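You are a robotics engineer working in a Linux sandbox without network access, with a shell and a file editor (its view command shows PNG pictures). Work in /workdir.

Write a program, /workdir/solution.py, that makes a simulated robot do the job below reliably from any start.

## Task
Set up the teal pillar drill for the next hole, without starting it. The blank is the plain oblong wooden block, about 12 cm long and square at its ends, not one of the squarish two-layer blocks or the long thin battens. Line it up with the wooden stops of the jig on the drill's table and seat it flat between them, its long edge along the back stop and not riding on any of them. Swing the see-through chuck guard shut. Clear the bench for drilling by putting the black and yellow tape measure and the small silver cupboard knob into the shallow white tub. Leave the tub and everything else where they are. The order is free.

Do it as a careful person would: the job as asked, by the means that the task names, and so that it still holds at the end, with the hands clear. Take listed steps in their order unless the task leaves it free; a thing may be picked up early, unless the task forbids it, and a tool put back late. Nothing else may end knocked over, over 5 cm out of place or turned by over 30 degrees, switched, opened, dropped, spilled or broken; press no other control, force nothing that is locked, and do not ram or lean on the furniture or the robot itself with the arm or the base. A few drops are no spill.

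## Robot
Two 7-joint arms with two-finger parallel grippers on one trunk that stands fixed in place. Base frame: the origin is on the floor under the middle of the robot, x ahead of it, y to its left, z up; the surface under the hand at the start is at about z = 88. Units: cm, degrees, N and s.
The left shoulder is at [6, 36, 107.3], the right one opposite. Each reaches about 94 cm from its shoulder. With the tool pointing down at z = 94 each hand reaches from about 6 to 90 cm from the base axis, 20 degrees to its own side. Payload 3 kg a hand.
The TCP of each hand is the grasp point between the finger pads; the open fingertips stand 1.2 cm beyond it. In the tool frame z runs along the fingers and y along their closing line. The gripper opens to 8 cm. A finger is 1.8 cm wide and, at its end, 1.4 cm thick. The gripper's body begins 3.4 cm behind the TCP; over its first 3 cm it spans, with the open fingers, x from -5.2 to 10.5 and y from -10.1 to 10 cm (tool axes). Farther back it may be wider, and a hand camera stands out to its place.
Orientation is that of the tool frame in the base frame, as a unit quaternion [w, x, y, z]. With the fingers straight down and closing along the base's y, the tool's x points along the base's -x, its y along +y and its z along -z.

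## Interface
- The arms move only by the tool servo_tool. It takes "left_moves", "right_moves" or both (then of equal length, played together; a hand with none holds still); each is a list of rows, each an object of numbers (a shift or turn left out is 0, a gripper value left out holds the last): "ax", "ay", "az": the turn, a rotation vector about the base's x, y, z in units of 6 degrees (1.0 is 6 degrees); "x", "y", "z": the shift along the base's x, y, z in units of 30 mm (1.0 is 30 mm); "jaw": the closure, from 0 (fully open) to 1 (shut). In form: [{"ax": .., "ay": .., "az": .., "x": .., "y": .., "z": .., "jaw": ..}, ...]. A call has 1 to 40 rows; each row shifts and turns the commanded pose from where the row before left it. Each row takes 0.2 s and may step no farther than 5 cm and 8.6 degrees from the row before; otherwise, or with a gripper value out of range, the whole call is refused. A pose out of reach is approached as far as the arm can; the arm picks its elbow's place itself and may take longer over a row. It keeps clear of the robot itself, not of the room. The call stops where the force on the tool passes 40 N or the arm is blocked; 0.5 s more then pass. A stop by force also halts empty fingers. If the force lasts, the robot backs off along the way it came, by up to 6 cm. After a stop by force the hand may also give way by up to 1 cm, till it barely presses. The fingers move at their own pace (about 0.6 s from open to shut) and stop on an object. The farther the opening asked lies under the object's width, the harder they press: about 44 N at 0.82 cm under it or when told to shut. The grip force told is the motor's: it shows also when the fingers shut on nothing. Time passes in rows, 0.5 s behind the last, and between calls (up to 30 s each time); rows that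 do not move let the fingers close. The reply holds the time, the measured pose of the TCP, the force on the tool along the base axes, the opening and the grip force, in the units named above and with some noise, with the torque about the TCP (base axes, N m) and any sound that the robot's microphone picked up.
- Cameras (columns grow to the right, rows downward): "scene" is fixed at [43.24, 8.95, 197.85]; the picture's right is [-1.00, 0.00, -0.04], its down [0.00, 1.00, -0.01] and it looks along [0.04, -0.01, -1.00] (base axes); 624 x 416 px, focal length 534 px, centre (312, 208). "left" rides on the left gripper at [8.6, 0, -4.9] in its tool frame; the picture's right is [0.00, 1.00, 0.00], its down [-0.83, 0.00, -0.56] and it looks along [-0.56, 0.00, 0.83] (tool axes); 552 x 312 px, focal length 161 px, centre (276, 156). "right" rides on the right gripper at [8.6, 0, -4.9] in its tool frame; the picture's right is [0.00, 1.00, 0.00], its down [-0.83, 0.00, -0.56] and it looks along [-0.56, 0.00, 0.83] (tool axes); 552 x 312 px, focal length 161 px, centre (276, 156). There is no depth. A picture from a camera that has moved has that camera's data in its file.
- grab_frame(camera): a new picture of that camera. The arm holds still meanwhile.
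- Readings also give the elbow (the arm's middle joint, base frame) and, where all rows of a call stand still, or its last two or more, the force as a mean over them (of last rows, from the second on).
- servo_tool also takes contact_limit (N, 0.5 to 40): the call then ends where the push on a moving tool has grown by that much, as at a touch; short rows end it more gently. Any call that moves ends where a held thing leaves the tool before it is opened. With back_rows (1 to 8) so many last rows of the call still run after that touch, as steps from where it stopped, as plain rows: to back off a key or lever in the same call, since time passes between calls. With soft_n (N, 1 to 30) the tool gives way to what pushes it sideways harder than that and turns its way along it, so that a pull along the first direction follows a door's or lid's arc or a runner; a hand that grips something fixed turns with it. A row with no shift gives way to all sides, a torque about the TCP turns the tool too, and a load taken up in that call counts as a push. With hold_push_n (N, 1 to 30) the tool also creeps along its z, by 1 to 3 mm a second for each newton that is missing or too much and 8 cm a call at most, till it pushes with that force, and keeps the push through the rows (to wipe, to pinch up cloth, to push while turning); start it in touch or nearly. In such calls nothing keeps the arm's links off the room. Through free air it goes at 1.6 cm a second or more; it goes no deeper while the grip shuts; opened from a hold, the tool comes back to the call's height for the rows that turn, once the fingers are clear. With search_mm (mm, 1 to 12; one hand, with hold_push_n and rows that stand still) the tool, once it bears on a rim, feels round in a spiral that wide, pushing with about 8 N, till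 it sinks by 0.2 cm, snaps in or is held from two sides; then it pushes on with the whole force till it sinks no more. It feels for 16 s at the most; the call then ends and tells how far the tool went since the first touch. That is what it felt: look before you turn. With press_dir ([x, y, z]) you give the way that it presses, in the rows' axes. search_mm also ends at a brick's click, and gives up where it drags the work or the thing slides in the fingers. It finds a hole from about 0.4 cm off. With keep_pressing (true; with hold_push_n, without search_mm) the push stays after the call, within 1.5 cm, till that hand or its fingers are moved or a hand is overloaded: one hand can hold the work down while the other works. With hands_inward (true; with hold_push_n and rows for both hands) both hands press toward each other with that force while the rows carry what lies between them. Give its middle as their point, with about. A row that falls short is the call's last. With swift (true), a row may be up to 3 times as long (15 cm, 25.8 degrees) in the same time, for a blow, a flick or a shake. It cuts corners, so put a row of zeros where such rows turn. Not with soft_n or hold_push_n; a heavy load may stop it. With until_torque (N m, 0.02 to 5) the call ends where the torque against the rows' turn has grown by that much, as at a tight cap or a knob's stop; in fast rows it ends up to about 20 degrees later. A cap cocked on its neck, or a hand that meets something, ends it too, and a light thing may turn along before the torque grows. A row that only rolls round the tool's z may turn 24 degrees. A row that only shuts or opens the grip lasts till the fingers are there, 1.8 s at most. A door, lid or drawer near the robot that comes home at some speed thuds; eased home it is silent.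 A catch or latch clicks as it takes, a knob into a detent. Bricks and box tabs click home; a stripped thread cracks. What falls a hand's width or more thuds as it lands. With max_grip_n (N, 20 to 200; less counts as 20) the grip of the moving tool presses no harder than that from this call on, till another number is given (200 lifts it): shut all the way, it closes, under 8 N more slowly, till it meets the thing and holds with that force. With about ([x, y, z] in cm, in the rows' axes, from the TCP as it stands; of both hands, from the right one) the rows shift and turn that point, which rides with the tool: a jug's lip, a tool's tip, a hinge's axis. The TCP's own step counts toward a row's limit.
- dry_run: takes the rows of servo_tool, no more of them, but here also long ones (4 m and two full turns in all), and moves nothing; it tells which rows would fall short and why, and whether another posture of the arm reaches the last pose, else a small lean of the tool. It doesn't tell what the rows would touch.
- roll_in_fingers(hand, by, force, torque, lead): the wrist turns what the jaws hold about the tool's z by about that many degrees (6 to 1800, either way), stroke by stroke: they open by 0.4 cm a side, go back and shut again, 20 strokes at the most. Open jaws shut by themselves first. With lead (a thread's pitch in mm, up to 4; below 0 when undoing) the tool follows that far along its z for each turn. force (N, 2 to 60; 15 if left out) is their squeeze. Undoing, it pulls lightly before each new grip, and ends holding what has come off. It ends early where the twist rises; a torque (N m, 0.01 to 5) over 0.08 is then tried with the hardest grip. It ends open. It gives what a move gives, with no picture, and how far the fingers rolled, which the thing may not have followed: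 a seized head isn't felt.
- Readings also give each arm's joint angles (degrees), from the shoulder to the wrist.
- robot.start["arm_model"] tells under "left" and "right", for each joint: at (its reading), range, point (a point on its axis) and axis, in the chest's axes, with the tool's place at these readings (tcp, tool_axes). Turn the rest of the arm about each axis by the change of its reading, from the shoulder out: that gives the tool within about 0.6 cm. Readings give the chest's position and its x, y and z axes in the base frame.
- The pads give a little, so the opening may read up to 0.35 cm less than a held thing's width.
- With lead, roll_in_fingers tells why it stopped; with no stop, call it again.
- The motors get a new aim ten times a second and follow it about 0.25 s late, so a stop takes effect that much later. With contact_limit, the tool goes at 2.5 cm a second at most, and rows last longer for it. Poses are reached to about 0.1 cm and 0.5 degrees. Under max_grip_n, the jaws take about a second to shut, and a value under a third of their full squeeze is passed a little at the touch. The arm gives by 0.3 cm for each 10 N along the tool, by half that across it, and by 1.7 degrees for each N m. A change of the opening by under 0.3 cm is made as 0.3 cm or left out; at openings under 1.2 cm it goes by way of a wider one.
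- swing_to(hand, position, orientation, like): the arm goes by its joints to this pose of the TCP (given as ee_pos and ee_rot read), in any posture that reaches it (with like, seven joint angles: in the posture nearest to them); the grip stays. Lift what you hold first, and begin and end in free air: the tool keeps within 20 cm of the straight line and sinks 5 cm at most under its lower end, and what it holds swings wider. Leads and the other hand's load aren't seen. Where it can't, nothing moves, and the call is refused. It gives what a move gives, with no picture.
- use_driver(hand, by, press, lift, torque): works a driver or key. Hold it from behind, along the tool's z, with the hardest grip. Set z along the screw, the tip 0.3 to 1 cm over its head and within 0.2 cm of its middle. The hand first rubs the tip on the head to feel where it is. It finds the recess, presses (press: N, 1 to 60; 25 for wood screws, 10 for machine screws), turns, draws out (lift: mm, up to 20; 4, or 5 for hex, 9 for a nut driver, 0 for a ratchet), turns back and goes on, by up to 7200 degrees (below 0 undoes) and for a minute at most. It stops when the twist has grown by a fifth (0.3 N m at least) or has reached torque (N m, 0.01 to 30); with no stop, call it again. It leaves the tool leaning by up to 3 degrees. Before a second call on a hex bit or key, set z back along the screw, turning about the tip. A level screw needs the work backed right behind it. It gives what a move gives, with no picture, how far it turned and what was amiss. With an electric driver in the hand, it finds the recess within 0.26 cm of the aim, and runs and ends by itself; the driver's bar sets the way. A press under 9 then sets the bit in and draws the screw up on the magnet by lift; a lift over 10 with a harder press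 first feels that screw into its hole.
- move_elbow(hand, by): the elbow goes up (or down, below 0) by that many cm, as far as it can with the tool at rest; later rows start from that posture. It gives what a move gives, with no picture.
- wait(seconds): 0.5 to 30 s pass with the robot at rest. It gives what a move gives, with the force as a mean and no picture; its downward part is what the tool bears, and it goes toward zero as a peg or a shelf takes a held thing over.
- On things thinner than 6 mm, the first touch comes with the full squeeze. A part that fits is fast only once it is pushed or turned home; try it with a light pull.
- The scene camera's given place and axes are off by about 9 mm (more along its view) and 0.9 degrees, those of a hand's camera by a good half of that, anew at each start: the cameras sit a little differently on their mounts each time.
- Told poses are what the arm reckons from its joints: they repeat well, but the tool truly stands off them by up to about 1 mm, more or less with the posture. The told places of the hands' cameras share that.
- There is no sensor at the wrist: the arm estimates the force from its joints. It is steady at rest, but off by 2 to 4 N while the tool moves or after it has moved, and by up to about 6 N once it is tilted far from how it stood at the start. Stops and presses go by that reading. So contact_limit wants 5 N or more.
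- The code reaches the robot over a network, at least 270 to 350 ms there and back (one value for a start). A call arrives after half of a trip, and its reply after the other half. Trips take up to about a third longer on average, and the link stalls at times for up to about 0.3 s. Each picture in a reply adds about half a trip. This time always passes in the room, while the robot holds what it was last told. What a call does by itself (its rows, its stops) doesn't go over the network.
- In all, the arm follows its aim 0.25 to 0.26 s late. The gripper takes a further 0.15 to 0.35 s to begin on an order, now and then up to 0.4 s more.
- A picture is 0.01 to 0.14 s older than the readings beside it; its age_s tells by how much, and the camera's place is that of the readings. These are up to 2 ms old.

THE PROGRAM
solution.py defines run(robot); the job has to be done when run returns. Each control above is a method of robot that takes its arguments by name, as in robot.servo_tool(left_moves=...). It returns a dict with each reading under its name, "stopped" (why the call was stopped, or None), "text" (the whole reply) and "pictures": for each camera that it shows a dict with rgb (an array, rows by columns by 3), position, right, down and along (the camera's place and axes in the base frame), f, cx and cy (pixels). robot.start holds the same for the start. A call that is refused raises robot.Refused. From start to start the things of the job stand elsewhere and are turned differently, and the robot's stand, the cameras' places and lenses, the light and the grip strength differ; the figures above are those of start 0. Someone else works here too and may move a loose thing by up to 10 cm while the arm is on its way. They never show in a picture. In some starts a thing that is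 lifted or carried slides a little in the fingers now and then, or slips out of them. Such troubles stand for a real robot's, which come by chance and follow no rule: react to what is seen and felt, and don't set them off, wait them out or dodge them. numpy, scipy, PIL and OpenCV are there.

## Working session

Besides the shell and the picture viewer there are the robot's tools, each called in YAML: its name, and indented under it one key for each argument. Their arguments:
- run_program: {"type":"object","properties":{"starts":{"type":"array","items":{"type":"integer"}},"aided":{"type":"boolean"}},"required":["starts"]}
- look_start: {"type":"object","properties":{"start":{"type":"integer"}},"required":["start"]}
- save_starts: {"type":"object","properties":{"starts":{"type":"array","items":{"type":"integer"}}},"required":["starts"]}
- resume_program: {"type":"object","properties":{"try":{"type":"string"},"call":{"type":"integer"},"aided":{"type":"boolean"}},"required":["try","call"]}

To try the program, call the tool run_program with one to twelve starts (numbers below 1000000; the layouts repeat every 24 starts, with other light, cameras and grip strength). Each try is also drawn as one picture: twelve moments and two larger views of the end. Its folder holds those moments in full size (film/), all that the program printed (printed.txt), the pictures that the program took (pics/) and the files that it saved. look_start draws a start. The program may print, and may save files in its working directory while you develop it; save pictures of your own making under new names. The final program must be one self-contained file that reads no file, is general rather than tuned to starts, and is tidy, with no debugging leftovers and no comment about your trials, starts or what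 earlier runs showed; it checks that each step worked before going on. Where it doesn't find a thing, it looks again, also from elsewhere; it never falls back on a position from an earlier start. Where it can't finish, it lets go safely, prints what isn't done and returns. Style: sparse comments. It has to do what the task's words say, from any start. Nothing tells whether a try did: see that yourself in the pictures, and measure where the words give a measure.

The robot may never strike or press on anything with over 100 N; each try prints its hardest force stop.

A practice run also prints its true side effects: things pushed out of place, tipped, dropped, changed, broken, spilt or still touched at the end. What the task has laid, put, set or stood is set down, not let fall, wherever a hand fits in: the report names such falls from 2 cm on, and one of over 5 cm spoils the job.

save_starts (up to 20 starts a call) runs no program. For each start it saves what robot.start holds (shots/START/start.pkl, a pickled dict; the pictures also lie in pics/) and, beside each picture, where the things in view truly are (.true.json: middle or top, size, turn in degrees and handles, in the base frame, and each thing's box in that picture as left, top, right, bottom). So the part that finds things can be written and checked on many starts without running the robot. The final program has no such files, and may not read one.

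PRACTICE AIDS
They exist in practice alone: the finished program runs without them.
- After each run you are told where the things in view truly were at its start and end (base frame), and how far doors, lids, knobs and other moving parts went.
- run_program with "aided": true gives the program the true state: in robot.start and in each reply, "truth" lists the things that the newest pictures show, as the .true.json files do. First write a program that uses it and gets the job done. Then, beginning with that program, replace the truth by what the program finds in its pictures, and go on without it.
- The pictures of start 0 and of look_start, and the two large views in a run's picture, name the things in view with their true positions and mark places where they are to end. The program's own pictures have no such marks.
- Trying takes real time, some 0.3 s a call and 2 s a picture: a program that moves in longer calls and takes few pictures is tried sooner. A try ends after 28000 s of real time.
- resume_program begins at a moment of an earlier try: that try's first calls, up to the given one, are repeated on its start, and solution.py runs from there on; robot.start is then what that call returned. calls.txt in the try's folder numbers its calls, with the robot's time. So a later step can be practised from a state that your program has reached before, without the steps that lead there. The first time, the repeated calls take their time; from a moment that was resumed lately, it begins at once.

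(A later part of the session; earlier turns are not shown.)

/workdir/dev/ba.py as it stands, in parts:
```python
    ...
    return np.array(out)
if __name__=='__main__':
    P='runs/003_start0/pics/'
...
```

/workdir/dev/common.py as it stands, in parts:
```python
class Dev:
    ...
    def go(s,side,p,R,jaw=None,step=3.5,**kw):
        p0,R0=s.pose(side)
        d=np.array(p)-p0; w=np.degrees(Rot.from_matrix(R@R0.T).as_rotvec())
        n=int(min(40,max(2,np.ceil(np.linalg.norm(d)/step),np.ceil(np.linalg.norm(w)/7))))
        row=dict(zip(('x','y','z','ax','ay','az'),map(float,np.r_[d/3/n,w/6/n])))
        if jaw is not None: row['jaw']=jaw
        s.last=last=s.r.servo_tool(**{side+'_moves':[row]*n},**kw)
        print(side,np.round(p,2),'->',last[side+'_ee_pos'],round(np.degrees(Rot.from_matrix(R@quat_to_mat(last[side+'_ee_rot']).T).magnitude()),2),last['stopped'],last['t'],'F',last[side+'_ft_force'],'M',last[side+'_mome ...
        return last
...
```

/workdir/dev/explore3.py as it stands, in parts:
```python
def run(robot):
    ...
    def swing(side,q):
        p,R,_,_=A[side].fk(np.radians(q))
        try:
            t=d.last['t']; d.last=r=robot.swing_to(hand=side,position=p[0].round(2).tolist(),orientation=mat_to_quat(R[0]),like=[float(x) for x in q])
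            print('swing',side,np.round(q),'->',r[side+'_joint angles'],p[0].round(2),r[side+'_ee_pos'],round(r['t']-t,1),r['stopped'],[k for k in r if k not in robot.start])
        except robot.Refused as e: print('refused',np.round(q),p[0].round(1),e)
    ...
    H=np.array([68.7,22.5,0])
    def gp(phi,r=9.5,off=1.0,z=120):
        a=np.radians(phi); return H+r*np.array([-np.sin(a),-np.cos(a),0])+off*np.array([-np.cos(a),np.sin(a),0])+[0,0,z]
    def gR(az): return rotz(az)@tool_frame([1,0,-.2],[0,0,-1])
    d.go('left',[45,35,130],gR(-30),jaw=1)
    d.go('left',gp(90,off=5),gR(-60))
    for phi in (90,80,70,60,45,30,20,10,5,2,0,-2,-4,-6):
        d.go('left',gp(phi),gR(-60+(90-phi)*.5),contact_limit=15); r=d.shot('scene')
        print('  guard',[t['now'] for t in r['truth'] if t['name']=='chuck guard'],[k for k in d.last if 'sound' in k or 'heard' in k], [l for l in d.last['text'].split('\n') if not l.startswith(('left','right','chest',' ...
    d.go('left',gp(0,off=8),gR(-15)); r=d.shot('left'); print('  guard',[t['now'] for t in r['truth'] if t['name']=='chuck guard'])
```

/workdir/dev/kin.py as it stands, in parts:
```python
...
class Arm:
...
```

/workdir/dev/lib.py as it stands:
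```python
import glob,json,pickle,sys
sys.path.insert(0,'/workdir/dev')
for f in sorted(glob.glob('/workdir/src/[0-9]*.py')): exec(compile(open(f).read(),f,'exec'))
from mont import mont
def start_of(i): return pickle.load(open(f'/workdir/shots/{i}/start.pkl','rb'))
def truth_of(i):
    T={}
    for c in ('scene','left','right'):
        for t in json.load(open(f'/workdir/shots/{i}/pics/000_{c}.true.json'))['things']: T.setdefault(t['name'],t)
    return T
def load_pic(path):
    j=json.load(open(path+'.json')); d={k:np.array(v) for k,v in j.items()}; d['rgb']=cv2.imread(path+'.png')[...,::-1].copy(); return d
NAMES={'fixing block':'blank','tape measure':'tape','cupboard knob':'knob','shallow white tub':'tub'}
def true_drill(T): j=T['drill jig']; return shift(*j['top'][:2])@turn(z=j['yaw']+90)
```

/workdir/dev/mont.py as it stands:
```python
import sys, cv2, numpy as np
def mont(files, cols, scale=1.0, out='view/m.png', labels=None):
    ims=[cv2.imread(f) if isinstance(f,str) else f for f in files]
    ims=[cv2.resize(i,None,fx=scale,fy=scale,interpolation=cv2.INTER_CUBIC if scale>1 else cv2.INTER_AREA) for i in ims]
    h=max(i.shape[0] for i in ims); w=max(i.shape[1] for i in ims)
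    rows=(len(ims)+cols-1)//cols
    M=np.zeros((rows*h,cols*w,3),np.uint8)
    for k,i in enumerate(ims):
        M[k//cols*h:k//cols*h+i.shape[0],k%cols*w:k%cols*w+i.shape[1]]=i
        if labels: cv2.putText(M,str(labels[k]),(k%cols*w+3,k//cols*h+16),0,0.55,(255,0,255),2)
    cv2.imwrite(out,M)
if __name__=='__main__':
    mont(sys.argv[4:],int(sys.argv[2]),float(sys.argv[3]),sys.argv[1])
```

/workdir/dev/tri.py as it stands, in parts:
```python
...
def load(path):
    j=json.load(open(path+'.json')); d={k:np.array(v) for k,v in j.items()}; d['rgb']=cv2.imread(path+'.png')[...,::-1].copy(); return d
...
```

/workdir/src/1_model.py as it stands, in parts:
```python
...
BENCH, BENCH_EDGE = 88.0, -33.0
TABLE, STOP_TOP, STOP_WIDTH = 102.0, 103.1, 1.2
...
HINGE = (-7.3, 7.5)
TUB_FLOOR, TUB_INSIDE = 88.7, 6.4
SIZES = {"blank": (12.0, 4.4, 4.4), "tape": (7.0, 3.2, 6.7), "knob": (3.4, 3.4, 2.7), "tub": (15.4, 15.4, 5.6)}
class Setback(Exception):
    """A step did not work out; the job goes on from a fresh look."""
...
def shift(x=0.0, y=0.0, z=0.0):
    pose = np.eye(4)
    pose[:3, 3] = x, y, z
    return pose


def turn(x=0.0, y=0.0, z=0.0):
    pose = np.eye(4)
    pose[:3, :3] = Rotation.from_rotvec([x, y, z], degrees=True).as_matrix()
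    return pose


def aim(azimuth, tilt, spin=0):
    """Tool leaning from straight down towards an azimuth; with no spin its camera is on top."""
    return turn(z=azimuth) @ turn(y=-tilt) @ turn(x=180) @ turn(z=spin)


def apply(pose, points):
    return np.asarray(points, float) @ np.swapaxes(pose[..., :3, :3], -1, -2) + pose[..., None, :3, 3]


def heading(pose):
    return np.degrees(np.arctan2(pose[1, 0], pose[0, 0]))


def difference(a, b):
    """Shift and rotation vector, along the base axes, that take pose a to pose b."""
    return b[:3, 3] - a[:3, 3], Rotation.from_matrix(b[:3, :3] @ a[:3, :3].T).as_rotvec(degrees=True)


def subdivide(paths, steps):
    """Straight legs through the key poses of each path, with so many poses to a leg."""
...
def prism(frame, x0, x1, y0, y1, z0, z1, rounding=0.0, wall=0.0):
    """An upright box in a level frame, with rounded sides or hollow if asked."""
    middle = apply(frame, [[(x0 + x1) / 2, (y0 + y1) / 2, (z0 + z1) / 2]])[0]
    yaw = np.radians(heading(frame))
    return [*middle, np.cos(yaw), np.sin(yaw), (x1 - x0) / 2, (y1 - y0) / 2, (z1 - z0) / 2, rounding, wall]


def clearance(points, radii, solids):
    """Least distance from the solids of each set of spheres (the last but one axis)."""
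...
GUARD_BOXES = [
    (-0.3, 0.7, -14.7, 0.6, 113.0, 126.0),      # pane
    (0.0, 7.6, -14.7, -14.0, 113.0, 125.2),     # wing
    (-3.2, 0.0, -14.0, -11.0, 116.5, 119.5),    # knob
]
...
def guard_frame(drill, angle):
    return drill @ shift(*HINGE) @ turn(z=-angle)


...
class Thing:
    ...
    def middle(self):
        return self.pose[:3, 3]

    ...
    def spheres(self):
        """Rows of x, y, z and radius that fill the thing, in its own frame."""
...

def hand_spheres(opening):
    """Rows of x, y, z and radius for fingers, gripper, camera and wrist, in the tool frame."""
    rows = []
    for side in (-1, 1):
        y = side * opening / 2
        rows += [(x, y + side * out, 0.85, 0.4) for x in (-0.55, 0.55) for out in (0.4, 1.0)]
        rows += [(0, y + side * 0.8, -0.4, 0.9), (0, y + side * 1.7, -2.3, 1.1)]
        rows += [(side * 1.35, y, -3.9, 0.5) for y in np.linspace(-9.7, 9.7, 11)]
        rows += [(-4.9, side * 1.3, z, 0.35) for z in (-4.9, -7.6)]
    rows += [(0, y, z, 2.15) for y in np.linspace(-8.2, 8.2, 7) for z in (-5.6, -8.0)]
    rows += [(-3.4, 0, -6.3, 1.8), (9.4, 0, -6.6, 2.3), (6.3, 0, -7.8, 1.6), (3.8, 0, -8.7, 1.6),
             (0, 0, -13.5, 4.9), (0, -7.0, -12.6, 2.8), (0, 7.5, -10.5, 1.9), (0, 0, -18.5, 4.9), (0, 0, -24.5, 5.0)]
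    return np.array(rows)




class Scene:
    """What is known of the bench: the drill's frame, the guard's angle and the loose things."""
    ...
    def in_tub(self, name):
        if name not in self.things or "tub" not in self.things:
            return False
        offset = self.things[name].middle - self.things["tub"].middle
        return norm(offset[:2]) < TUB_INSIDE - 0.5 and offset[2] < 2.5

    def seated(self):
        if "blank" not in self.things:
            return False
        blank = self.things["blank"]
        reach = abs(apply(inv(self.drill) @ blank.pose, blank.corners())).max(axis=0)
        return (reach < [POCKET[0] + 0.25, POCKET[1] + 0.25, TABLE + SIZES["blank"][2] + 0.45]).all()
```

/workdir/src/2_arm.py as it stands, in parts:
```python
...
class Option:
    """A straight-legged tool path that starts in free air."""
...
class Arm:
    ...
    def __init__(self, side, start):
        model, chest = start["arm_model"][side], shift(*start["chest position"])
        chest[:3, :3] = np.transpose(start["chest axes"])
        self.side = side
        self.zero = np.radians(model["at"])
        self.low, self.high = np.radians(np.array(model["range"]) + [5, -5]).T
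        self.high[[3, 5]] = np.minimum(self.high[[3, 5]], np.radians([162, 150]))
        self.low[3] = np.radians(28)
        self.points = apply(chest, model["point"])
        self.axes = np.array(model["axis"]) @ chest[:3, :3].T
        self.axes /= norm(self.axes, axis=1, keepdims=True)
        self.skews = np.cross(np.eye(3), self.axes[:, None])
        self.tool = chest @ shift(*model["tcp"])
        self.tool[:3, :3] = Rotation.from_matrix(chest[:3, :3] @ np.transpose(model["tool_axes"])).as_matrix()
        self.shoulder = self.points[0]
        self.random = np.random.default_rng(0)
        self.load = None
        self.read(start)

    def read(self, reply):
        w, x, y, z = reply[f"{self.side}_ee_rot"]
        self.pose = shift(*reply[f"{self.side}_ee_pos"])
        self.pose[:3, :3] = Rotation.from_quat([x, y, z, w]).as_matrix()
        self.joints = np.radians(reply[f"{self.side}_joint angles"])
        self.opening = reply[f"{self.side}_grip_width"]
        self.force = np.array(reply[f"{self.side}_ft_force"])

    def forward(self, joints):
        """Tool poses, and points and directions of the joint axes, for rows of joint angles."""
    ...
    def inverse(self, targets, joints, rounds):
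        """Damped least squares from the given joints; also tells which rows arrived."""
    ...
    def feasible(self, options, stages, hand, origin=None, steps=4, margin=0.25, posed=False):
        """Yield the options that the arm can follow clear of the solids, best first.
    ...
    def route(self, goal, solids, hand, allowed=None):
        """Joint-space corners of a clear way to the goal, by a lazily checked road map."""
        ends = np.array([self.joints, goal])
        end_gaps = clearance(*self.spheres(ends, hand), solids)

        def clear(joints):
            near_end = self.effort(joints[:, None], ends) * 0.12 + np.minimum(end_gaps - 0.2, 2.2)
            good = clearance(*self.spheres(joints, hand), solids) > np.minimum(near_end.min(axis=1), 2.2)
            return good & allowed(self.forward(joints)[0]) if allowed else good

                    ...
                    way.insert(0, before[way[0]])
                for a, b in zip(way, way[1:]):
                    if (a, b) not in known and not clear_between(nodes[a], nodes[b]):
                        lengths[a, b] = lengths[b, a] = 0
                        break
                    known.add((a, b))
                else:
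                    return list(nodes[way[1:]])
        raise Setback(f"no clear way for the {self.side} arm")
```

```bash
cd /workdir; cat > src/3_paths.py <<'E'
# ---------------------------------------------------------------- tool paths

@dataclass(eq=False)
class Grip:
    """The tool's pose in a thing's frame, and the width between the pads."""
    cost: float
    pose: np.ndarray
    width: float
    inserts: bool = False

    @property
    def opening(self):
        return min(8.0, self.width + 3.0)


def grips(thing):
    length, width, height = thing.size
    if thing.name == "knob":
        return [Grip(abs(tilt) / 15, shift(z=0.1 + abs(tilt) / 130) @ aim(0, tilt), width) for tilt in (0, 15, -15, 30, -30)]
    if thing.name == "tape":
        return [Grip(abs(tilt) / 25, aim(0, tilt) @ shift(z=min(0, 2.0 - height / 2)), width)
                for tilt in (0, 20, -20, 40, -35) if height > 4 or abs(tilt) < 30]
    by_the_end = [Grip(cost, shift(-back, 0, 1.0) @ aim(0, tilt), width, True)
                  for cost, back, tilt in ((0, 4.3, 59), (0.3, 4.6, 56), (0.5, 4.0, 62), (1.0, 4.8, 62), (1.5, 4.9, 52))]
    return by_the_end + [Grip(abs(tilt) / 30 + back / 4, shift(-back, 0, 0.6) @ aim(0, tilt), width)
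                         for back, tilt in ((0, 0), (0, 20), (0, -20), (3, 0), (-3, 0), (3, 30), (-3, -25), (4, 45))]


def alike_turns(thing):
    return range(0, 360, 20 if thing.name == "knob" else 180)


def pick_path(grasp):
    return [grasp @ shift(z=-9), grasp, shift(z=4.5) @ grasp]


def picks(thing, grip):
    return [Option(grip.cost, pick_path(thing.pose @ turn(z=yaw) @ grip.pose), (grip, yaw)) for yaw in alike_turns(thing)]


def put_path(tool, rise):
    return [shift(z=rise) @ tool, tool, tool @ shift(z=-7)]


def free_places(scene, thing):
    """Poses on the bench with room all round, each with a cost."""
    solids, body = scene.solids([thing.name])[1:], thing.spheres()
    yaws = [0] if thing.name == "knob" else range(0, 180, 20)
    poses = np.array([scene.drill @ shift(x, y, BENCH + thing.size[2] / 2) @ turn(z=yaw)
                      for x, y, yaw in product((-28, -24, -20, -14, -7), range(-42, 34, 5), yaws)])
    points = apply(poses, body[:, :3])
    room = clearance(points, body[:, 3], solids)
    inside = apply(inv(scene.drill), points)[..., 0].min(axis=1) - BENCH_EDGE
    costs = norm(poses[:, :3, 3] - thing.middle, axis=1) / 15 + 4 / np.maximum(np.minimum(room, inside), 0.1)
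    return [(costs[i], poses[i]) for i in np.argsort(costs) if min(room[i], inside[i]) > 2]


def tub_paths(scene, thing, grip, hand):
    """Ways to stand a thing in the tub, as low as the hand can go, leaving room for the other."""
    tub, body = scene.things["tub"], thing.spheres()
    solids = scene.solids([thing.name])[1:]
    spread = {"knob": (3.2, 2.2, 0), "tape": (1.6, 0.8, 0, 2.2)}[thing.name]
    options = []
    for yaw in range(0, 360, 30):
        places = [(rank * 0.6, shift(*tub.middle[:2], TUB_FLOOR + thing.size[2] / 2) @ turn(z=yaw + side) @ shift(y=out) @ turn(z=-side))
                  for rank, out in enumerate(spread) for side in ((0, 90, 180, 270) if out else (0,))]
        poses = np.array([pose for _, pose in places])
        room = clearance(apply(poses, body[:, :3]), body[:, 3], solids)
        drops = np.arange(0, 1.5, 0.15)
        points = apply(poses @ grip.pose, hand[:, :3]) + (drops[:, None] * [0, 0, 1])[:, None, None]
        fits = clearance(points, hand[:, 3], solids) > 0.3
        for (cost, pose), gap, fit in zip(places, room, fits.T):
            if gap > 0.6 and fit.any():
                drop = drops[fit.argmax()]
                options.append(Option(cost + 2 * drop + 2 / gap, put_path(shift(z=drop) @ pose @ grip.pose, 8), drop))
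    return options


@dataclass
class Insertion:
    """The blank's poses in the drill's frame: from the side it comes, leaning to the front by roll."""
    side: int
    roll: float
    front: float

    def blank(self, x=0.0, y=0.0, z=0.0):
        half, angle = SIZES["blank"][1] / 2, np.radians(self.roll)
        x += half * (np.cos(angle) - np.sin(angle) - 1) + (STOP_TOP - TABLE) / 2 * np.tan(angle)
        z += TABLE + half * (np.cos(angle) + np.sin(angle))
        return shift(x, self.side * y, z) @ turn(y=-self.roll) @ turn(z=-90 * self.side)

    def entry(self):
        return self.blank(-self.front - 3, 13, 3.2)

    def lookout(self):
        return self.blank(-self.front, 9, 2.4)

    def hover(self):
        return self.blank(z=1.7)


def insertions(scene, grip):
    options = []
    for side, roll, front in product((-1, 1), (0, 4, 8, 12), (6, 3)):
        way = Insertion(side, roll, front)
        keys = [scene.drill @ pose @ grip.pose for pose in (way.entry(), way.lookout(), way.hover(), way.blank())]
        options.append(Option(grip.cost + roll / 1.5 + (front < 6) + (side > 0), keys + [keys[-1] @ shift(z=-6)], way))
    return options


def fingertips_on(frame, orientation):
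    """Pose of the shut hand whose tips touch the origin of a frame from its -x side."""
    along_x = orientation[0, :3]
    return frame @ shift(-(abs(along_x) @ [0.9, 1.4, 1.2]), 0, 0) @ orientation


def guard_pushes(scene, end):
    """Fingertip paths that swing the guard to the end angle, and the guard's angle at each key."""
    angles = np.linspace(scene.guard, end, int(np.ceil((scene.guard - end) / 12)) + 1)
    options = []
    for (radius, height), first, last, tilt, spin in product(
            ((8.5, 119.5), (13, 122.3), (12.8, 114.5)), (-20, 0, 25, 50, 75, 100), (-55, -30, 0, 30, 55), (50, 65, 80), (0, 90, 180, 270)):
        leans = np.linspace(first, last, len(angles))
        keys = [fingertips_on(guard_frame(scene.drill, angle) @ shift(0, -radius, height), aim(lean, tilt, spin))
                for angle, lean in zip(angles, leans)]
        outward = guard_frame(scene.drill, scene.guard)[:3, 0]
        keys = [shift(*(-3.5 * outward)) @ keys[0] @ shift(z=-2), *keys, keys[-1] @ shift(z=-5)]
        cost = (abs(first) + 2 * abs(last)) / 60 + abs(first - last - (scene.guard - end) / 2) / 60 + (radius > 10)
        options.append(Option(cost, keys))
    return options, [angles[0], *angles, angles[-1]]


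def viewpoints(scene, point, solids, distance=26):
    """Tool poses from which the hand's camera has a free line of sight to a point."""
    options = []
    for azimuth, tilt, spin, extra in product(range(-90, 91, 30), (10, 25, 40, 55), (0, 180), (0, 8)):
        tool = shift(*point) @ turn(z=heading(scene.drill)) @ aim(azimuth, tilt, spin) @ shift(z=-distance - extra) @ inv(CAMERA)
        sight = np.linspace(point, (tool @ CAMERA)[:3, 3], 30)[5:]
        if clearance(sight, 0.0, solids) > 1.0:
            options.append(Option(abs(azimuth) / 90 + extra / 8, [tool, tool]))
    return options


E
python - <<'E'
p='/workdir/src/1_model.py'; s=open(p).read()
s=s.replace('''def hand_spheres(opening):''','''CAMERA = shift(8.6, 0, -4.9) @ turn(y=-34)


def hand_spheres(opening):''')
open(p,'w').write(s)
E
cat > src/5_job.py <<'E'
# ---------------------------------------------------------------- moving

class Mover:
    """Moves the two arms through the scene."""

    def __init__(self, robot):
        self.robot = robot
        self.arms = [Arm(side, robot.start) for side in ("right", "left")]
        self.scene = Scene()

    def command(self, control, **arguments):
        """Run a control and tell why it stopped early, if it did."""
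        try:
            reply = getattr(self.robot, control)(**arguments)
        except self.robot.Refused as refusal:
            raise Setback(f"{control} was refused: {refusal}") from None
        for arm in self.arms:
            arm.read(reply)
        return reply["stopped"]

    def glide(self, arm, *targets, pace=1.5, **options):
        rows, pose = [], arm.pose
        for target in targets:
            move, spin = difference(pose, target)
            count = int(max(norm(move) / pace, norm(spin) / 5)) + 1
            rows += [dict(zip(("x", "y", "z", "ax", "ay", "az"), (np.r_[move / 3, spin / 6] / count).tolist()))] * count
            pose = target
        for i in range(0, len(rows), 40):
            stopped = self.command("servo_tool", **{f"{arm.side}_moves": rows[i:i + 40]}, **options)
            if stopped:
                return stopped

    def reach(self, arm, *targets, limit=14, **options):
        """Glide where nothing should be in the way; go back if something is."""
        origin = arm.pose
        stopped = self.glide(arm, *targets, contact_limit=limit, **options)
        if stopped or norm(difference(arm.pose, targets[-1])[0]) > 0.6:
            way = [origin, *targets]
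            legs = subdivide([way], 8)[0, :, :3, 3]
            leg = max(norm(legs - arm.pose[:3, 3], axis=1).argmin() - 1, 0) // 8
            self.glide(arm, *way[leg::-1])
            raise Setback(f"the {arm.side} hand did not get through: {stopped or 'out of reach'}")

    def jaws(self, arm, opening):
        self.command("servo_tool", **{f"{arm.side}_moves": [{"jaw": 1 - opening / 8}] * 2})

    def other(self, arm):
        return self.arms[arm is self.arms[0]]

    def solids(self, arm, without=(), alone=False):
        """The scene and the rest of the robot; alone, as if the other arm were out of the way."""
        other = self.other(arm)
        solids = self.scene.solids([*without, *([arm.load.name] if arm.load else [])])
        solids += [prism(np.eye(4), -23, -17, -3, 3, 0, 250, 3), prism(np.eye(4), -26, 15, -50, 50, 0, 76)]
        solids += [prism(shift(*other.shoulder[:2]), -11, 11, -11, 11, 0, 116, 11)]
        if not alone:
            centres, radii = other.spheres(other.joints[None], COARSE_HAND)
            solids += [prism(shift(*centre), -r, r, -r, r, -r, r, r) for centre, r in zip(centres[0], radii)]
        return solids

    def outline(self, arm):
        hand = hand_spheres(arm.opening)
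        if arm.load:
            body = arm.load.spheres()
            hand = np.r_[hand, np.c_[apply(inv(arm.grip.pose), body[:, :3]), body[:, 3]]]
        return hand

    def travel(self, arm, joints):
        """Go through free air; a load stays low over the bench where that can be had."""
        solids, hand = self.solids(arm), self.outline(arm)
        rules = [None]
        if arm.load:
            ends = apply(inv(self.scene.drill), arm.forward(np.array([arm.joints, joints]))[0][:, :3, 3])
            front, top = min(ends[:, 0].min() - 1, BENCH_EDGE + 5), ends[:, 2].max()
            rules = [lambda poses, rise=rise: (apply(inv(self.scene.drill), poses[:, :3, 3])[:, 0] > front)
                     & (poses[:, 2, 3] < top + rise) for rise in (7, 20)] + rules
        corners = next(filter(None, (arm.route(joints, solids, hand, rule) for rule in rules)), None)
        if not corners:
            raise Setback(f"no clear way for the {arm.side} arm")
        for corner in corners:
            count = int(np.degrees(abs(corner - arm.joints) * [1, 1, 1, 1, 0.7, 0.7, 0.4]).max() / 35) + 1
            for step in np.linspace(arm.joints, corner, count + 1)[1:]:
                pose = arm.forward(step[None])[0][0]
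                x, y, z, w = Rotation.from_matrix(pose[:3, :3]).as_quat().tolist()
                stopped = self.command("swing_to", hand=arm.side, position=pose[:3, 3].tolist(),
                                       orientation=[w, x, y, z], like=np.degrees(step).tolist())
                if stopped:
                    raise Setback(f"the {arm.side} arm was stopped on its way: {stopped}")
        arm.parked = False

    def park(self, arm):
        """Fold the arm back over its shoulder, away from the bench and from the other arm."""
        if not arm.parked:
            turns = np.array([50, 35, 20, 0, -20])
            postures = np.radians([[-angle, -50, 0, 128, 0, 100, 0] for angle in turns])
            gaps = clearance(*arm.spheres(postures, hand_spheres(8)), self.solids(arm, alone=True))
            self.travel(arm, postures[np.minimum(gaps, 8).argmax()] * [arm.outward, 1, 1, 1, 1, 1, 1])
            arm.parked = True

    def begin(self, arm, option, opening=None):
        """Bring the arm to the first pose of a path."""
        self.park(self.other(arm))
        if opening is not None and abs(arm.opening - opening) > 0.3:
            self.jaws(arm, opening)
        self.travel(arm, option.first)

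    def first(self, arm, options, opening, without=(), **settings):
        """The best of the options that the arm can follow, or None."""
        solids = self.solids(arm, without, alone=not settings.get("posed"))
        return next(arm.feasible(options, solids, hand_spheres(opening), **settings), None)

    def from_here(self, arm, options, opening, without=()):
        options = [replace(option, keys=[arm.pose, *option.keys]) for option in options]
        return self.first(arm, options, opening, without, posed=True, margin=0.15)
E
```

```text
(no output)
```

```bash
cd /workdir; python - <<'E'
p='/workdir/src/1_model.py'; s=open(p).read()
s=s.replace('''    (-0.3, 0.7, -14.7, 0.6, 113.0, 126.0),      # pane
''','''    (0.2, 0.7, -14.7, 0.6, 113.0, 126.0),       # pane
    (-0.5, 0.8, -14.7, 0.6, 123.8, 126.0),      # bar
''')
s=s.replace('''CAMERA = shift(8.6, 0, -4.9) @ turn(y=-34)
''','''CAMERA = shift(8.6, 0, -4.9) @ turn(y=-34)
COARSE_HAND = np.array([(0, 0, -1.5, 5.5), (0, -6.5, -7.5, 5.5), (0, 6.5, -7.5, 5.5), (8.5, 0, -7, 3.5),
                        (0, 0, -13, 6), (0, 0, -23, 6)])
''')
open(p,'w').write(s)
p='/workdir/src/2_arm.py'; s=open(p).read()
s=s.replace("        self.load = None\n","        self.load, self.grip, self.parked = None, None, False\n")
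s=s.replace('''        raise Setback(f"no clear way for the {self.side} arm")\n''','')
s=s.replace('''by a lazily checked road map."""''','''by a lazily checked road map, or None."""''')
open(p,'w').write(s)
p='/workdir/src/3_paths.py'; s=open(p).read()
s=s.replace("shift(0, -radius, height)","shift(-0.3, -radius, height)")
open(p,'w').write(s)
p='/workdir/src/5_job.py'; s=open(p).read()
s=s.replace('''            turns = np.array([50, 35, 20, 0, -20])
            postures = np.radians([[-angle, -50, 0, 128, 0, 100, 0] for angle in turns])
''','''            postures = np.radians([[angle, -50, 0, 128, 0, 100, 0] for angle in (-50, -35, -20, 0, 20)])
''').replace(" * [arm.outward, 1, 1, 1, 1, 1, 1]","")
s=s.replace('''        options = [replace(option, keys=[arm.pose, *option.keys]) for option in options]
        return self.first(arm, options, opening, without, posed=True, margin=0.15)
''','''        """The best of the options that begin about where the hand is, or None."""
        gaps = [[norm(part) for part in difference(arm.pose, option.keys[0])] for option in options]
        options = [replace(option, cost=option.cost + move / 2 + spin / 10, keys=[arm.pose, *option.keys])
                   for option, (move, spin) in zip(options, gaps) if move < 3 and spin < 25]
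        return self.first(arm, options, opening, without, posed=True, margin=0.1)
''')
s+='''

# ---------------------------------------------------------------- the job

class Job(Mover):
    def __init__(self, robot):
        super().__init__(robot)
        self.sight = Sight(robot, self.scene, self.arms)

    def inspect(self, point, arms=None, distance=26):
        """Look at a point from close by; tells which things were seen."""
        options = viewpoints(self.scene, point, self.scene.solids(), distance)
        found = [(self.first(arm, options, 8, steps=1, margin=2.5), arm) for arm in arms or self.arms]
        found = [(option.cost + 2 * arm.parked, arm, option) for option, arm in found if option]
        if not found:
            return set()
        _, arm, option = min(found, key=lambda item: item[0])
        self.begin(arm, option)
        return self.sight.look(arm.side, "scene")

    def survey(self):
        self.sight.begin()
        for arm in self.arms:
            self.park(arm)
        self.sight.look("left", "right", "scene")
        for arm in self.arms:
            self.inspect(apply(self.scene.drill, [(-10, -4, TABLE)])[0], [arm])

    def search(self, name):
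        for x, y in ((-22, -5), (-10, -30), (-15, -50), (-3, 0), (-20, 22), (10, -25)):
            if name in self.scene.things:
                return
            self.inspect(apply(self.scene.drill, [(x, y, TABLE + 3 if y == 0 else BENCH + 7)])[0])
        if name not in self.scene.things:
            raise Setback(f"the {name} was not found")

    def deliveries(self, thing, grip):
        if thing.name == "blank":
            return insertions(self.scene, grip) if grip.inserts else []
        return tub_paths(self.scene, thing, grip, hand_spheres(grip.width + 1.8))

    def plan(self, name):
        """An arm, its pick, and the place to set the thing down if it has to be taken anew."""
        thing, able, takes, direct = self.scene.things[name], [], [], []
        for arm, grip in product(self.arms, grips(thing)):
            take = self.first(arm, picks(thing, grip), grip.opening, [name])
            give = self.first(arm, self.deliveries(thing, grip), grip.width + 1.8, [name])
            takes += [(take.cost, arm, take)] if take else []
            able += [(give.cost, arm, grip)] if give else []
            direct += [(take.cost + 2 * give.cost, arm, take)] if take and give else []
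        takes, able, direct = (sorted(items, key=lambda item: item[0]) for items in (takes, able, direct))
        if not takes or not able:
            return None
        if direct and direct[0][0] < 2 * able[0][0] + takes[0][0] + 12:
            return *direct[0][1:], None
        places = free_places(self.scene, thing)
        for _, second, grip in able[:4]:
            options = [replace(option, cost=cost, detail=place) for cost, place in places
                       for option in picks(replace(thing, pose=place), grip)]
            solids = self.solids(second, [name], alone=True)
            for option in islice(second.feasible(options, solids, hand_spheres(grip.opening), margin=1.0), 12):
                for _, arm, take in takes[:4]:
                    held = take.detail[0]
                    if self.first(arm, self.put_downs(thing, held, [(0, option.detail)]), held.width + 1.8, [name]):
                        return arm, take, option.detail
        return (*direct[0][1:], None) if direct else None

    @staticmethod
    def put_downs(thing, grip, places):
        return [Option(cost, put_path(place @ turn(z=yaw) @ grip.pose, 5), 0.0)
                for cost, place in places for yaw in alike_turns(thing)]

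    def pick(self, arm, name, option):
        grip = option.detail[0]
        self.begin(arm, option, grip.opening)
        retreat = arm.pose
        for back in (9, 4.5):
            seen = name in self.sight.look(arm.side, "scene")
            options = picks(self.scene.things[name], grip) if seen else []
            options = [replace(option, keys=[option.keys[1] @ shift(z=-back), *option.keys[1:]]) for option in options]
            option = self.from_here(arm, options, grip.opening, [name])
            if not option:
                self.glide(arm, retreat)
                raise Setback(f"the {name} is not where it was")
            _, near, grasp, lifted = option.keys
            self.reach(arm, near, grasp @ shift(z=-4.5) if back == 9 else grasp)
        self.jaws(arm, 0)
        if not -0.8 < arm.opening - grip.width < 0.5:
            self.jaws(arm, grip.opening)
            self.glide(arm, near, retreat)
            raise Setback(f"the {name} is not properly between the fingers")
        arm.load, arm.grip = self.scene.things.pop(name), replace(grip, width=arm.opening)
        self.glide(arm, lifted, pace=1.0)
        self.check_hold(arm)

    def check_hold(self, arm):
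        self.command("wait", seconds=0.5)
        if arm.opening < arm.grip.width - 0.9:
            name, arm.load = arm.load.name, None
            raise Setback(f"the {name} slipped out of the fingers")

    def release(self, arm, *retreat):
        thing = replace(arm.load, pose=arm.pose @ inv(arm.grip.pose))
        self.jaws(arm, min(8.0, arm.opening + 1.9))
        self.scene.things[thing.name], arm.load = thing, None
        self.glide(arm, *retreat, pace=1.0)
        self.sight.look(arm.side, "scene")

    def put(self, arm, paths):
        """Set the load down by one of the paths, which are made anew after each look."""
        opening = arm.grip.width + 1.8
        for _ in range(4):
            option = self.first(arm, paths(), opening)
            if not option:
                break
            self.begin(arm, option)
            self.check_hold(arm)
            self.sight.look(arm.side, "scene")
            option = self.from_here(arm, paths(), opening)
            if option:
                _, above, down, away = option.keys
                self.glide(arm, above, shift(z=2.5) @ down, contact_limit=7, pace=1.0) or self.glide(
                    arm, shift(z=-0.4 if option.detail == 0 else 0) @ down, contact_limit=6, pace=0.25)
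                self.check_hold(arm)
                if arm.pose[2, 3] - down[2, 3] < 1.5:
                    return self.release(arm, away)
                self.glide(arm, above)
        raise Setback(f"no way to set the {arm.load.name} down")

    def insert(self, arm):
        """Seat the held blank in the jig, steering by the hand's camera."""
        option = self.first(arm, insertions(self.scene, arm.grip), arm.grip.width + 1.8)
        if not option:
            raise Setback("no way into the jig with this grip")
        way = option.detail

        def tool(blank):
            return self.scene.drill @ blank @ arm.grip.pose

        def measure():
            self.check_hold(arm)
            arm.grip = replace(arm.grip, pose=self.sight.blank_in_hand(arm))
            return inv(self.scene.drill) @ arm.pose @ inv(arm.grip.pose)

        self.begin(arm, option)
        way_out = [arm.pose]
        try:
            measure()
            self.reach(arm, tool(way.lookout()))
            way_out.insert(0, arm.pose)
            measure()
            self.reach(arm, tool(way.hover()))
            way_out.insert(0, arm.pose)
            for x, y in ((0, 0), (0, 0), (0, 0.25), (0.25, 0), (-0.25, 0), (0, -0.25)):
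                measure()
                self.glide(arm, tool(way.blank(x, y, 1.45)), pace=0.3)
                self.glide(arm, tool(way.blank(x, y, -0.1)), pace=0.2, contact_limit=7)
                offset = inv(way.blank()) @ measure()
                if apply(offset, [(-6, 0, 0), (6, 0, 0)])[:, 2].max() < 0.55:
                    self.glide(arm, shift(*self.scene.drill[:3, 0] * 0.3) @ arm.pose, pace=0.1, contact_limit=5)
                    return self.release(arm, arm.pose @ shift(z=-6))
                self.glide(arm, shift(z=way_out[0][2, 3] - arm.pose[2, 3]) @ arm.pose, pace=0.5)
            raise Setback("the blank does not go into the jig")
        except Setback:
            self.glide(arm, *way_out)
            raise

    def move(self, name, arm, take, place):
        self.pick(arm, name, take)
        if place is not None:
            self.put(arm, lambda: self.put_downs(arm.load, arm.grip, [(0, place)]))
        elif name == "blank":
            self.insert(arm)
        else:
            self.put(arm, lambda: self.deliveries(arm.load, arm.grip))

    def swing_guard(self):
        for end in [0] + [angle for angle in (25, 45, 60) if angle < self.scene.guard - 12]:
            options, angles = guard_pushes(self.scene, end)
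            found = []
            for arm in self.arms:
                solids = self.solids(arm, ["guard"], alone=True)
                stages = [solids + [prism(guard_frame(self.scene.drill, angle + 3 * (i > 0)), *box)
                                    for i, box in enumerate(GUARD_BOXES)] for angle in angles]
                option = next(arm.feasible(options, stages, hand_spheres(0), steps=1), None)
                found += [(option.cost, arm, option)] if option else []
            if found:
                break
        else:
            raise Setback("the guard is out of reach")
        _, arm, option = min(found, key=lambda item: item[0])
        self.begin(arm, option, 0)
        *arc, away = option.keys
        stopped = self.glide(arm, *arc, contact_limit=20, pace=0.8)
        if stopped:
            away = arm.pose @ shift(z=-5)
        elif end == 0:
            self.glide(arm, shift(*self.scene.drill[:3, 0] * 1.6) @ arm.pose, contact_limit=18, pace=0.15)
        self.glide(arm, away)
        self.sight.look(arm.side, "scene")

    def undone(self):
        steps = {"blank": self.scene.seated(), "knob": self.scene.in_tub("knob"), "tape": self.scene.in_tub("tape"),
                 "guard": self.scene.guard < 4}
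        return [name for name, done in steps.items() if not done]

    def advance(self, names):
        """Do the first of these steps that can be done now."""
        for name in names:
            if name == "guard":
                if len(names) == 1 or "blank" not in names:
                    return self.swing_guard()
                continue
            for needed in [name] + ["tub"] * (name != "blank"):
                self.search(needed)
            plan = self.plan(name)
            if plan:
                return self.move(name, *plan)
        raise Setback("no way was found for: " + ", ".join(names))

    def free_hands(self):
        for arm in self.arms:
            if arm.load:
                arm.load.pose = arm.pose @ inv(arm.grip.pose)
                self.put(arm, lambda: self.put_downs(arm.load, arm.grip, free_places(self.scene, arm.load)[:60]))

    def work(self):
        self.survey()
        for _ in range(24):
            try:
                self.free_hands()
                if not self.undone():
                    for arm in self.arms:
                        self.park(arm)
                    self.sight.look("scene")
                    if not self.undone():
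                        break
                self.advance(self.undone())
            except Setback as setback:
                print("Setback:", setback)
                self.sight.look("left", "right", "scene")
        print("Not done: " + ", ".join(self.undone()) if self.undone() else "The drill is set up.")


def run(robot):
    Job(robot).work()
'''
open(p,'w').write(s)
E
cat > dev/stub_sight.py <<'E'
# ---------------------------------------------------------------- truth stub
import pickle
TRUE_NAMES={'fixing block':'blank','tape measure':'tape','cupboard knob':'knob','shallow white tub':'tub'}
class Sight:
    def __init__(self, robot, scene, arms):
        self.robot, self.scene, self.arms, self.log = robot, scene, arms, []
    def learn(self, truth):
        T={t['name']:t for t in truth}; seen=set()
        if 'drill jig' in T: j=T['drill jig']; self.scene.drill=shift(*j['top'][:2])@turn(z=j['yaw']+90)
        if 'chuck guard' in T: self.scene.guard=T['chuck guard']['now']
        held=[a.load.name for a in self.arms if a.load]
        for n,k in TRUE_NAMES.items():
            if n in T:
                t=T[n]; pose=shift(*t['centre'])@turn(z=0 if k in('knob','tub') else t['yaw']); size=SIZES[k]
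                if k=='tape' and t['foot_top_z'][1]-t['foot_top_z'][0]<4.5: size=(7.0,6.7,3.2)
                if k in held: self.held=pose; continue
                self.scene.things[k]=Thing(k,pose,size); seen.add(k)
        return seen
    def note(self, kind, replies):
        if getattr(self.robot,'fake',False): return
        self.log.append(dict(kind=kind,pictures={c:{k:(cv2.imencode('.png',v)[1] if k=='rgb' else v) for k,v in p.items()} for r in replies for c,p in r['pictures'].items()},
            truth=[t for r in replies for t in r['truth']],
            arms={a.side:dict(pose=a.pose,joints=a.joints,opening=a.opening,load=a.load and a.load.name,grip=a.load and a.grip.pose) for a in self.arms}))
        pickle.dump(self.log[-1],open(f'look{len(self.log):03d}.pkl','wb'))
    def begin(self):
        self.note('begin',[self.robot.start]); self.learn(self.robot.start['truth'])
        assert self.scene.drill is not None
    def look(self,*cameras,kind='look'):
        replies=[self.robot.grab_frame(camera=c) for c in cameras]; self.note(kind,replies)
        return self.learn([t for r in replies for t in r['truth']])
    def blank_in_hand(self,arm):
        self.look(arm.side,kind='hand'); pose=arm.pose@inv(arm.grip.pose)
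        print('   in hand off',(inv(pose)@self.held)[:3,3].round(2),'drill frame',(inv(self.scene.drill)@self.held)[:3,3].round(2))
        pose[:3,3]=self.held[:3,3]
        return inv(pose)@arm.pose


E
cat > dev/fake.py <<'E'
from lib import *
import time,re
exec(open('/workdir/dev/stub_sight.py').read())
class Fake:
    fake=True
    class Refused(Exception): pass
    def __init__(s,i,rng=None):
        s.start=start_of(i); T=truth_of(i); s.D=true_drill(T); s.guard=90.; s.T=T
        s.arms={k:Arm(k,s.start) for k in('left','right')}
        for a in s.arms.values(): a.pose=a.forward(a.joints[None])[0][0]; a.low=a.low-np.radians(4); a.high=a.high+np.radians(4); a.held=None
        s.things={k:Thing(k,shift(*T[n]['centre'])@turn(z=T[n]['yaw']),SIZES[k]) for n,k in NAMES.items()}
        s.start['truth']=s.truth(); s.calls=0
    def truth(s):
        out=[s.T['drill jig'],dict(name='chuck guard',now=s.guard)]
        for n,k in NAMES.items():
            t=s.things[k]; out.append(dict(name=n,centre=t.middle.tolist(),yaw=heading(t.pose),foot_top_z=[0,t.size[2]]))
        return out
    def reply(s,stopped=None):
        r=dict(stopped=stopped); s.calls+=1
        for k,a in s.arms.items():
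            if a.held: a.held[0].pose=a.pose@a.held[1]
            x,y,z,w=Rotation.from_matrix(a.pose[:3,:3]).as_quat()
            r.update({k+'_ee_pos':a.pose[:3,3].tolist(),k+'_ee_rot':[w,x,y,z],k+'_joint angles':np.degrees(a.joints),k+'_grip_width':a.opening,k+'_ft_force':[0,0,0]})
        return r
    def grab_frame(s,camera): return dict(truth=s.truth())
    def wait(s,seconds): return s.reply()
    def swing_to(s,hand,position,orientation,like):
        a=s.arms[hand]; a.joints=np.radians(like); a.pose=a.forward(a.joints[None])[0][0]; return s.reply()
    def servo_tool(s,left_moves=None,right_moves=None,**o):
        a=s.arms['left' if left_moves else 'right']; pose=a.pose.copy()
        for r in left_moves or right_moves:
            if 'jaw' in r:
                w=8*(1-r['jaw'])
                if a.held and w>a.opening+.3:
                    t=a.held[0]; a.held=None; t.pose=shift(*t.middle)@turn(z=heading(t.pose)); p=(inv(s.D)@t.pose)[:3,3]
                    if abs(p[:2]).max()<3: t.pose=s.D@shift(0,0,104.2)@turn(z=90)
                    else: t.pose[2,3]=88+t.size[2]/2+.7*(norm(t.middle[:2]-s.things['tub'].middle[:2])<7)
                    print('      release',t.name,p.round(1))
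                if not a.held:
                    for t in s.things.values():
                        if norm(t.middle-a.pose[:3,3])<(5.5 if t.name=='blank' else 2) and w<t.size[1] and t.name!='tub': a.held=(t,inv(a.pose)@t.pose)
                a.opening=max(w,a.held[0].size[1] if a.held else 0); continue
            pose[:3,3]+=3*np.array([r['x'],r['y'],r['z']]); pose[:3,:3]=turn(*(6*np.array([r['ax'],r['ay'],r['az']])))[:3,:3]@pose[:3,:3]
            q,ok=a.inverse(pose[None],a.joints[None],10); a.joints=q[0]; a.pose=a.forward(q)[0][0]
            if not ok[0]: print('      SHORT',norm(a.pose[:3,3]-pose[:3,3]).round(2),np.degrees(q[0]).round())
            if a.opening<.1:
                tip=apply(inv(s.D@shift(*HINGE))@a.pose,[(x,y,1.2) for x in(-.9,.9) for y in (-1.4,1.4)])
                if 113<tip[0,2]<126 and norm(tip[:,:2],axis=1).min()<15: s.guard=max(0,min(s.guard,np.degrees(np.arctan2(-tip[:,0],-tip[:,1])).min()+2))
        return s.reply()
def trace(cls,name,fmt):
    f=getattr(cls,name)
    def g(self,*a,**k):
        t=time.time(); r=f(self,*a,**k); print('  ',name,fmt(self,a,r),f'{time.time()-t:.1f}s',flush=True); return r
    setattr(cls,name,g)
def show_plan(self,a,r):
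    if not r: return f'{a[0]} NONE'
    arm,take,place=r; g=take.detail[0]; return f"{a[0]} {arm.side} cost {take.cost:.1f} grip {g.pose[:3,3].round(1)} tilt {np.degrees(np.arctan2(g.pose[0,2],-g.pose[2,2])):.0f} relay {None if place is None else ((inv(self.scene.drill)@place)[:2,3].round(),round(heading(inv(self.scene.drill)@place)))}"
trace(Job,'plan',show_plan); trace(Job,'swing_guard',lambda s,a,r:s.scene.guard); trace(Job,'survey',lambda s,a,r:'')
_first=Mover.first
def first(self,arm,options,*a,**k):
    r=_first(self,arm,options,*a,**k)
    if r and isinstance(r.detail,Insertion) and arm.load: print('      ',arm.side,r.detail,round(r.cost,1))
    return r
Mover.first=first
if __name__=='__main__':
    for i in map(int,sys.argv[1:]):
        print('== start',i); t=time.time(); f=Fake(i); run(f); print('  calls',f.calls,f'{time.time()-t:.0f}s')
E
OMP_NUM_THREADS=1 timeout 500 python dev/fake.py 0 1 2
```

```text
== start 0Traceback (most recent call last):
  File "/workdir/dev/fake.py", line 67, in <module>
    print('== start',i); t=time.time(); f=Fake(i); run(f); print('  calls',f.calls,f'{time.time()-t:.0f}s')
                                                   ~~~^^^
  File "/workdir/src/5_job.py", line 362, in run
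    Job(robot).work()
    ~~~^^^^^^^
  File "/workdir/src/5_job.py", line 124, in __init__
    self.sight = Sight(robot, self.scene, self.arms)
                 ^^^^^
NameError: name 'Sight' is not defined
```

```bash
cd /workdir; sed -i "1s|.*|exec(open('/workdir/dev/lib.py').read())|" dev/fake.py; OMP_NUM_THREADS=1 timeout 500 python dev/fake.py 0 1 2
```

```text
== start 0
   survey  0.4s
   plan blank left cost 1.0 grip [3.  0.  0.6] tilt 0 relay (array([-20., -22.]), 0) 1.9s
      release blank [-20.  -22.   89.8]
   plan blank right cost 2.7 grip [-4.3  0.   1. ] tilt 59 relay None 2.0s
       right Insertion(side=-1, roll=0, front=6) 6.2
   in hand off [ 0. -0. -0.] drill frame [ -9.  -13.  107.4]
   in hand off [ 0.  0. -0.] drill frame [ -6.   -9.  106.6]
   in hand off [0. 0. 0.] drill frame [  0.   -0.  105.9]
   in hand off [0. 0. 0.] drill frame [ -0.   -0.  104.1]
      release blank [  0.3  -0.  104.1]
   plan knob right cost 3.9 grip [0.  0.  0.2] tilt 15 relay None 1.4s
Setback: no clear way for the right arm
   plan knob right cost 3.9 grip [0.  0.  0.2] tilt 15 relay None 1.3s
Setback: no clear way for the right arm
   plan knob right cost 3.8 grip [0.  0.  0.2] tilt 15 relay None 1.3s
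Setback: no clear way for the right arm
   plan knob right cost 3.8 grip [0.  0.  0.2] tilt 15 relay None 1.4s
Setback: no clear way for the right arm
   plan knob right cost 3.8 grip [0.  0.  0.2] tilt 15 relay None 1.3s
      release knob [-17.5 -39.   91.1]
   plan tape NONE 0.5s
   swing_guard 0 0.7s
   plan tape NONE 0.7s
Setback: no way was found for: tape
   plan tape NONE 0.7s
Setback: no way was found for: tape
   plan tape NONE 0.7s
Setback: no way was found for: tape
   plan tape NONE 0.7s
Setback: no way was found for: tape
   plan tape NONE 0.7s
Setback: no way was found for: tape
   plan tape NONE 0.7s
Setback: no way was found for: tape
   plan tape NONE 0.7s
Setback: no way was found for: tape
   plan tape NONE 0.7s
Setback: no way was found for: tape
   plan tape NONE 0.7s
Setback: no way was found for: tape
   plan tape NONE 0.7s
Setback: no way was found for: tape
   plan tape NONE 0.7s
Setback: no way was found for: tape
   plan tape NONE 0.7s
Setback: no way was found for: tape
   plan tape NONE 0.7s
Setback: no way was found for: tape
   plan tape NONE 0.7s
Setback: no way was found for: tape
   plan tape NONE 0.7s
Setback: no way was found for: tape
   plan tape NONE 0.7s
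Setback: no way was found for: tape
Not done: tape
  calls 86 55s
== start 1
   survey  0.4s
   plan blank right cost 4.3 grip [0.  0.  0.6] tilt -20 relay (array([-24.,  18.]), 0) 1.6s
      release blank [-24.   18.   89.8]
   plan blank right cost 1.7 grip [-4.3  0.   1. ] tilt 59 relay None 1.7s
       right Insertion(side=-1, roll=0, front=6) 6.4
Setback: no clear way for the right arm
      release blank [-20.   23.   89.8]
   plan blank right cost 0.8 grip [-4.3  0.   1. ] tilt 59 relay None 1.8s
       right Insertion(side=-1, roll=0, front=6) 6.5
Setback: no clear way for the right arm
      release blank [-20.   23.   89.8]
   plan blank right cost 0.8 grip [-4.3  0.   1. ] tilt 59 relay None 1.7s
       right Insertion(side=-1, roll=0, front=6) 6.5
Setback: no clear way for the right arm
      release blank [-20.   23.   89.8]
   plan blank right cost 0.8 grip [-4.3  0.   1. ] tilt 59 relay None 1.8s
       right Insertion(side=-1, roll=0, front=6) 6.5
Setback: no clear way for the right arm
      release blank [-20.   23.   89.8]
   plan blank right cost 0.8 grip [-4.3  0.   1. ] tilt 59 relay None 1.8s
       right Insertion(side=-1, roll=0, front=6) 6.5
Setback: no clear way for the right arm
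      release blank [-20.   23.   89.8]
   plan blank right cost 0.8 grip [-4.3  0.   1. ] tilt 59 relay None 1.9s
       right Insertion(side=-1, roll=0, front=6) 6.5
Setback: no clear way for the right arm
      release blank [-20.   23.   89.8]
   plan blank right cost 0.8 grip [-4.3  0.   1. ] tilt 59 relay None 1.9s
       right Insertion(side=-1, roll=0, front=6) 6.5
Setback: no clear way for the right arm
      release blank [-20.   23.   89.8]
   plan blank right cost 0.8 grip [-4.3  0.   1. ] tilt 59 relay None 1.9s
       right Insertion(side=-1, roll=0, front=6) 6.5
Setback: no clear way for the right arm
      release blank [-20.   23.   89.8]
   plan blank right cost 0.8 grip [-4.3  0.   1. ] tilt 59 relay None 2.0s
       right Insertion(side=-1, roll=0, front=6) 6.5
Setback: no clear way for the right arm
      release blank [-20.   23.   89.8]
   plan blank right cost 0.8 grip [-4.3  0.   1. ] tilt 59 relay None 2.0s
       right Insertion(side=-1, roll=0, front=6) 6.5
Setback: no clear way for the right arm
      release blank [-20.   23.   89.8]
   plan blank right cost 0.8 grip [-4.3  0.   1. ] tilt 59 relay None 2.2s
       right Insertion(side=-1, roll=0, front=6) 6.5
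Setback: no clear way for the right arm
      release blank [-20.   23.   89.8]
   plan blank right cost 0.8 grip [-4.3  0.   1. ] tilt 59 relay None 1.9s
       right Insertion(side=-1, roll=0, front=6) 6.5
Setback: no clear way for the right arm
      release blank [-20.   23.   89.8]
   plan blank right cost 0.8 grip [-4.3  0.   1. ] tilt 59 relay None 1.9s
       right Insertion(side=-1, roll=0, front=6) 6.5
Setback: no clear way for the right arm
      release blank [-20.   23.   89.8]
   plan blank right cost 0.8 grip [-4.3  0.   1. ] tilt 59 relay None 1.9s
       right Insertion(side=-1, roll=0, front=6) 6.5
Setback: no clear way for the right arm
      release blank [-20.   23.   89.8]
   plan blank right cost 0.8 grip [-4.3  0.   1. ] tilt 59 relay None 2.0s
       right Insertion(side=-1, roll=0, front=6) 6.5
   in hand off [ 0. -0.  0.] drill frame [ -9.  -13.  107.4]
   in hand off [0. 0. 0.] drill frame [ -6.   -9.  106.6]
   in hand off [0. 0. 0.] drill frame [ -0.   -0.  105.9]
   in hand off [0. 0. 0.] drill frame [  0.   -0.  104.1]
      release blank [  0.3  -0.  104.1]
   plan knob right cost 3.4 grip [0.  0.  0.2] tilt 15 relay None 1.4s
      release knob [-22.8 -39.9  91.1]
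   plan tape NONE 0.8s
   swing_guard 0 0.7s
   plan tape NONE 0.8s
Setback: no way was found for: tape
   plan tape NONE 0.8s
Setback: no way was found for: tape
   plan tape NONE 0.8s
Setback: no way was found for: tape
   plan tape NONE 0.8s
Setback: no way was found for: tape
   plan tape NONE 0.8s
Setback: no way was found for: tape
   plan tape NONE 0.8s
Setback: no way was found for: tape
Not done: tape
  calls 285 263s
== start 2
   survey  0.3s
   plan blank left cost 2.4 grip [3.  0.  0.6] tilt -25 relay (array([-14., -22.]), 0) 1.5s
      release blank [-14.  -22.   89.8]
   plan blank left cost 1.6 grip [-4.3  0.   1. ] tilt 59 relay None 1.3s
       left Insertion(side=-1, roll=0, front=6) 6.1
   in hand off [-0.  0.  0.] drill frame [ -9.  -13.  107.4]
   in hand off [0. 0. 0.] drill frame [ -6.   -9.  106.6]
   in hand off [0. 0. 0.] drill frame [ -0.   -0.  105.9]
   in hand off [0. 0. 0.] drill frame [ -0.   -0.  104.1]
      release blank [  0.3   0.  104.1]
   plan knob left cost 8.9 grip [0.  0.  0.2] tilt 15 relay None 0.9s
Setback: no clear way for the left arm
   plan knob left cost 7.9 grip [0.  0.  0.2] tilt 15 relay None 0.9s
Setback: no clear way for the left arm
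   plan knob left cost 8.6 grip [0.  0.  0.2] tilt 15 relay None 0.9s
Setback: no clear way for the left arm
   plan knob left cost 7.3 grip [0.  0.  0.2] tilt 15 relay None 0.8s
Setback: no clear way for the left arm
   plan knob left cost 7.4 grip [0.  0.  0.2] tilt 15 relay None 0.8s
Setback: no clear way for the left arm
   plan knob left cost 8.9 grip [0.  0.  0.2] tilt -15 relay None 0.9s
Setback: no clear way for the left arm
   plan knob left cost 8.9 grip [0.  0.  0.2] tilt -15 relay None 0.9s
Setback: no clear way for the left arm
      release knob [-24.   13.   88.9]
   plan knob left cost 2.5 grip [0.  0.  0.2] tilt -15 relay None 1.0s
Setback: no clear way for the left arm
      release knob [-24.   18.   88.9]
   plan knob left cost 1.9 grip [0.  0.  0.2] tilt -15 relay None 1.1s
Setback: no clear way for the left arm
      release knob [-24.   18.   88.9]
   plan knob left cost 1.8 grip [0.  0.  0.2] tilt -15 relay None 1.1s
Setback: no clear way for the left arm
      release knob [-24.  18.  89.]
   plan knob left cost 1.8 grip [0.  0.  0.2] tilt -15 relay None 1.1s
Setback: no clear way for the left arm
      release knob [-24.   18.   88.9]
   plan knob left cost 1.8 grip [0.  0.  0.2] tilt -15 relay None 1.0s
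Setback: no clear way for the left arm
      release knob [-24.   18.   88.9]
   plan knob left cost 1.8 grip [0.  0.  0.2] tilt -15 relay None 1.1s
Setback: no clear way for the left arm
      release knob [-24.   18.   88.9]
   plan knob left cost 1.8 grip [0.  0.  0.2] tilt -15 relay None 1.2s
Setback: no clear way for the left arm
      release knob [-24.   18.   88.9]
   plan knob left cost 1.8 grip [0.  0.  0.2] tilt -15 relay None 1.1s
```

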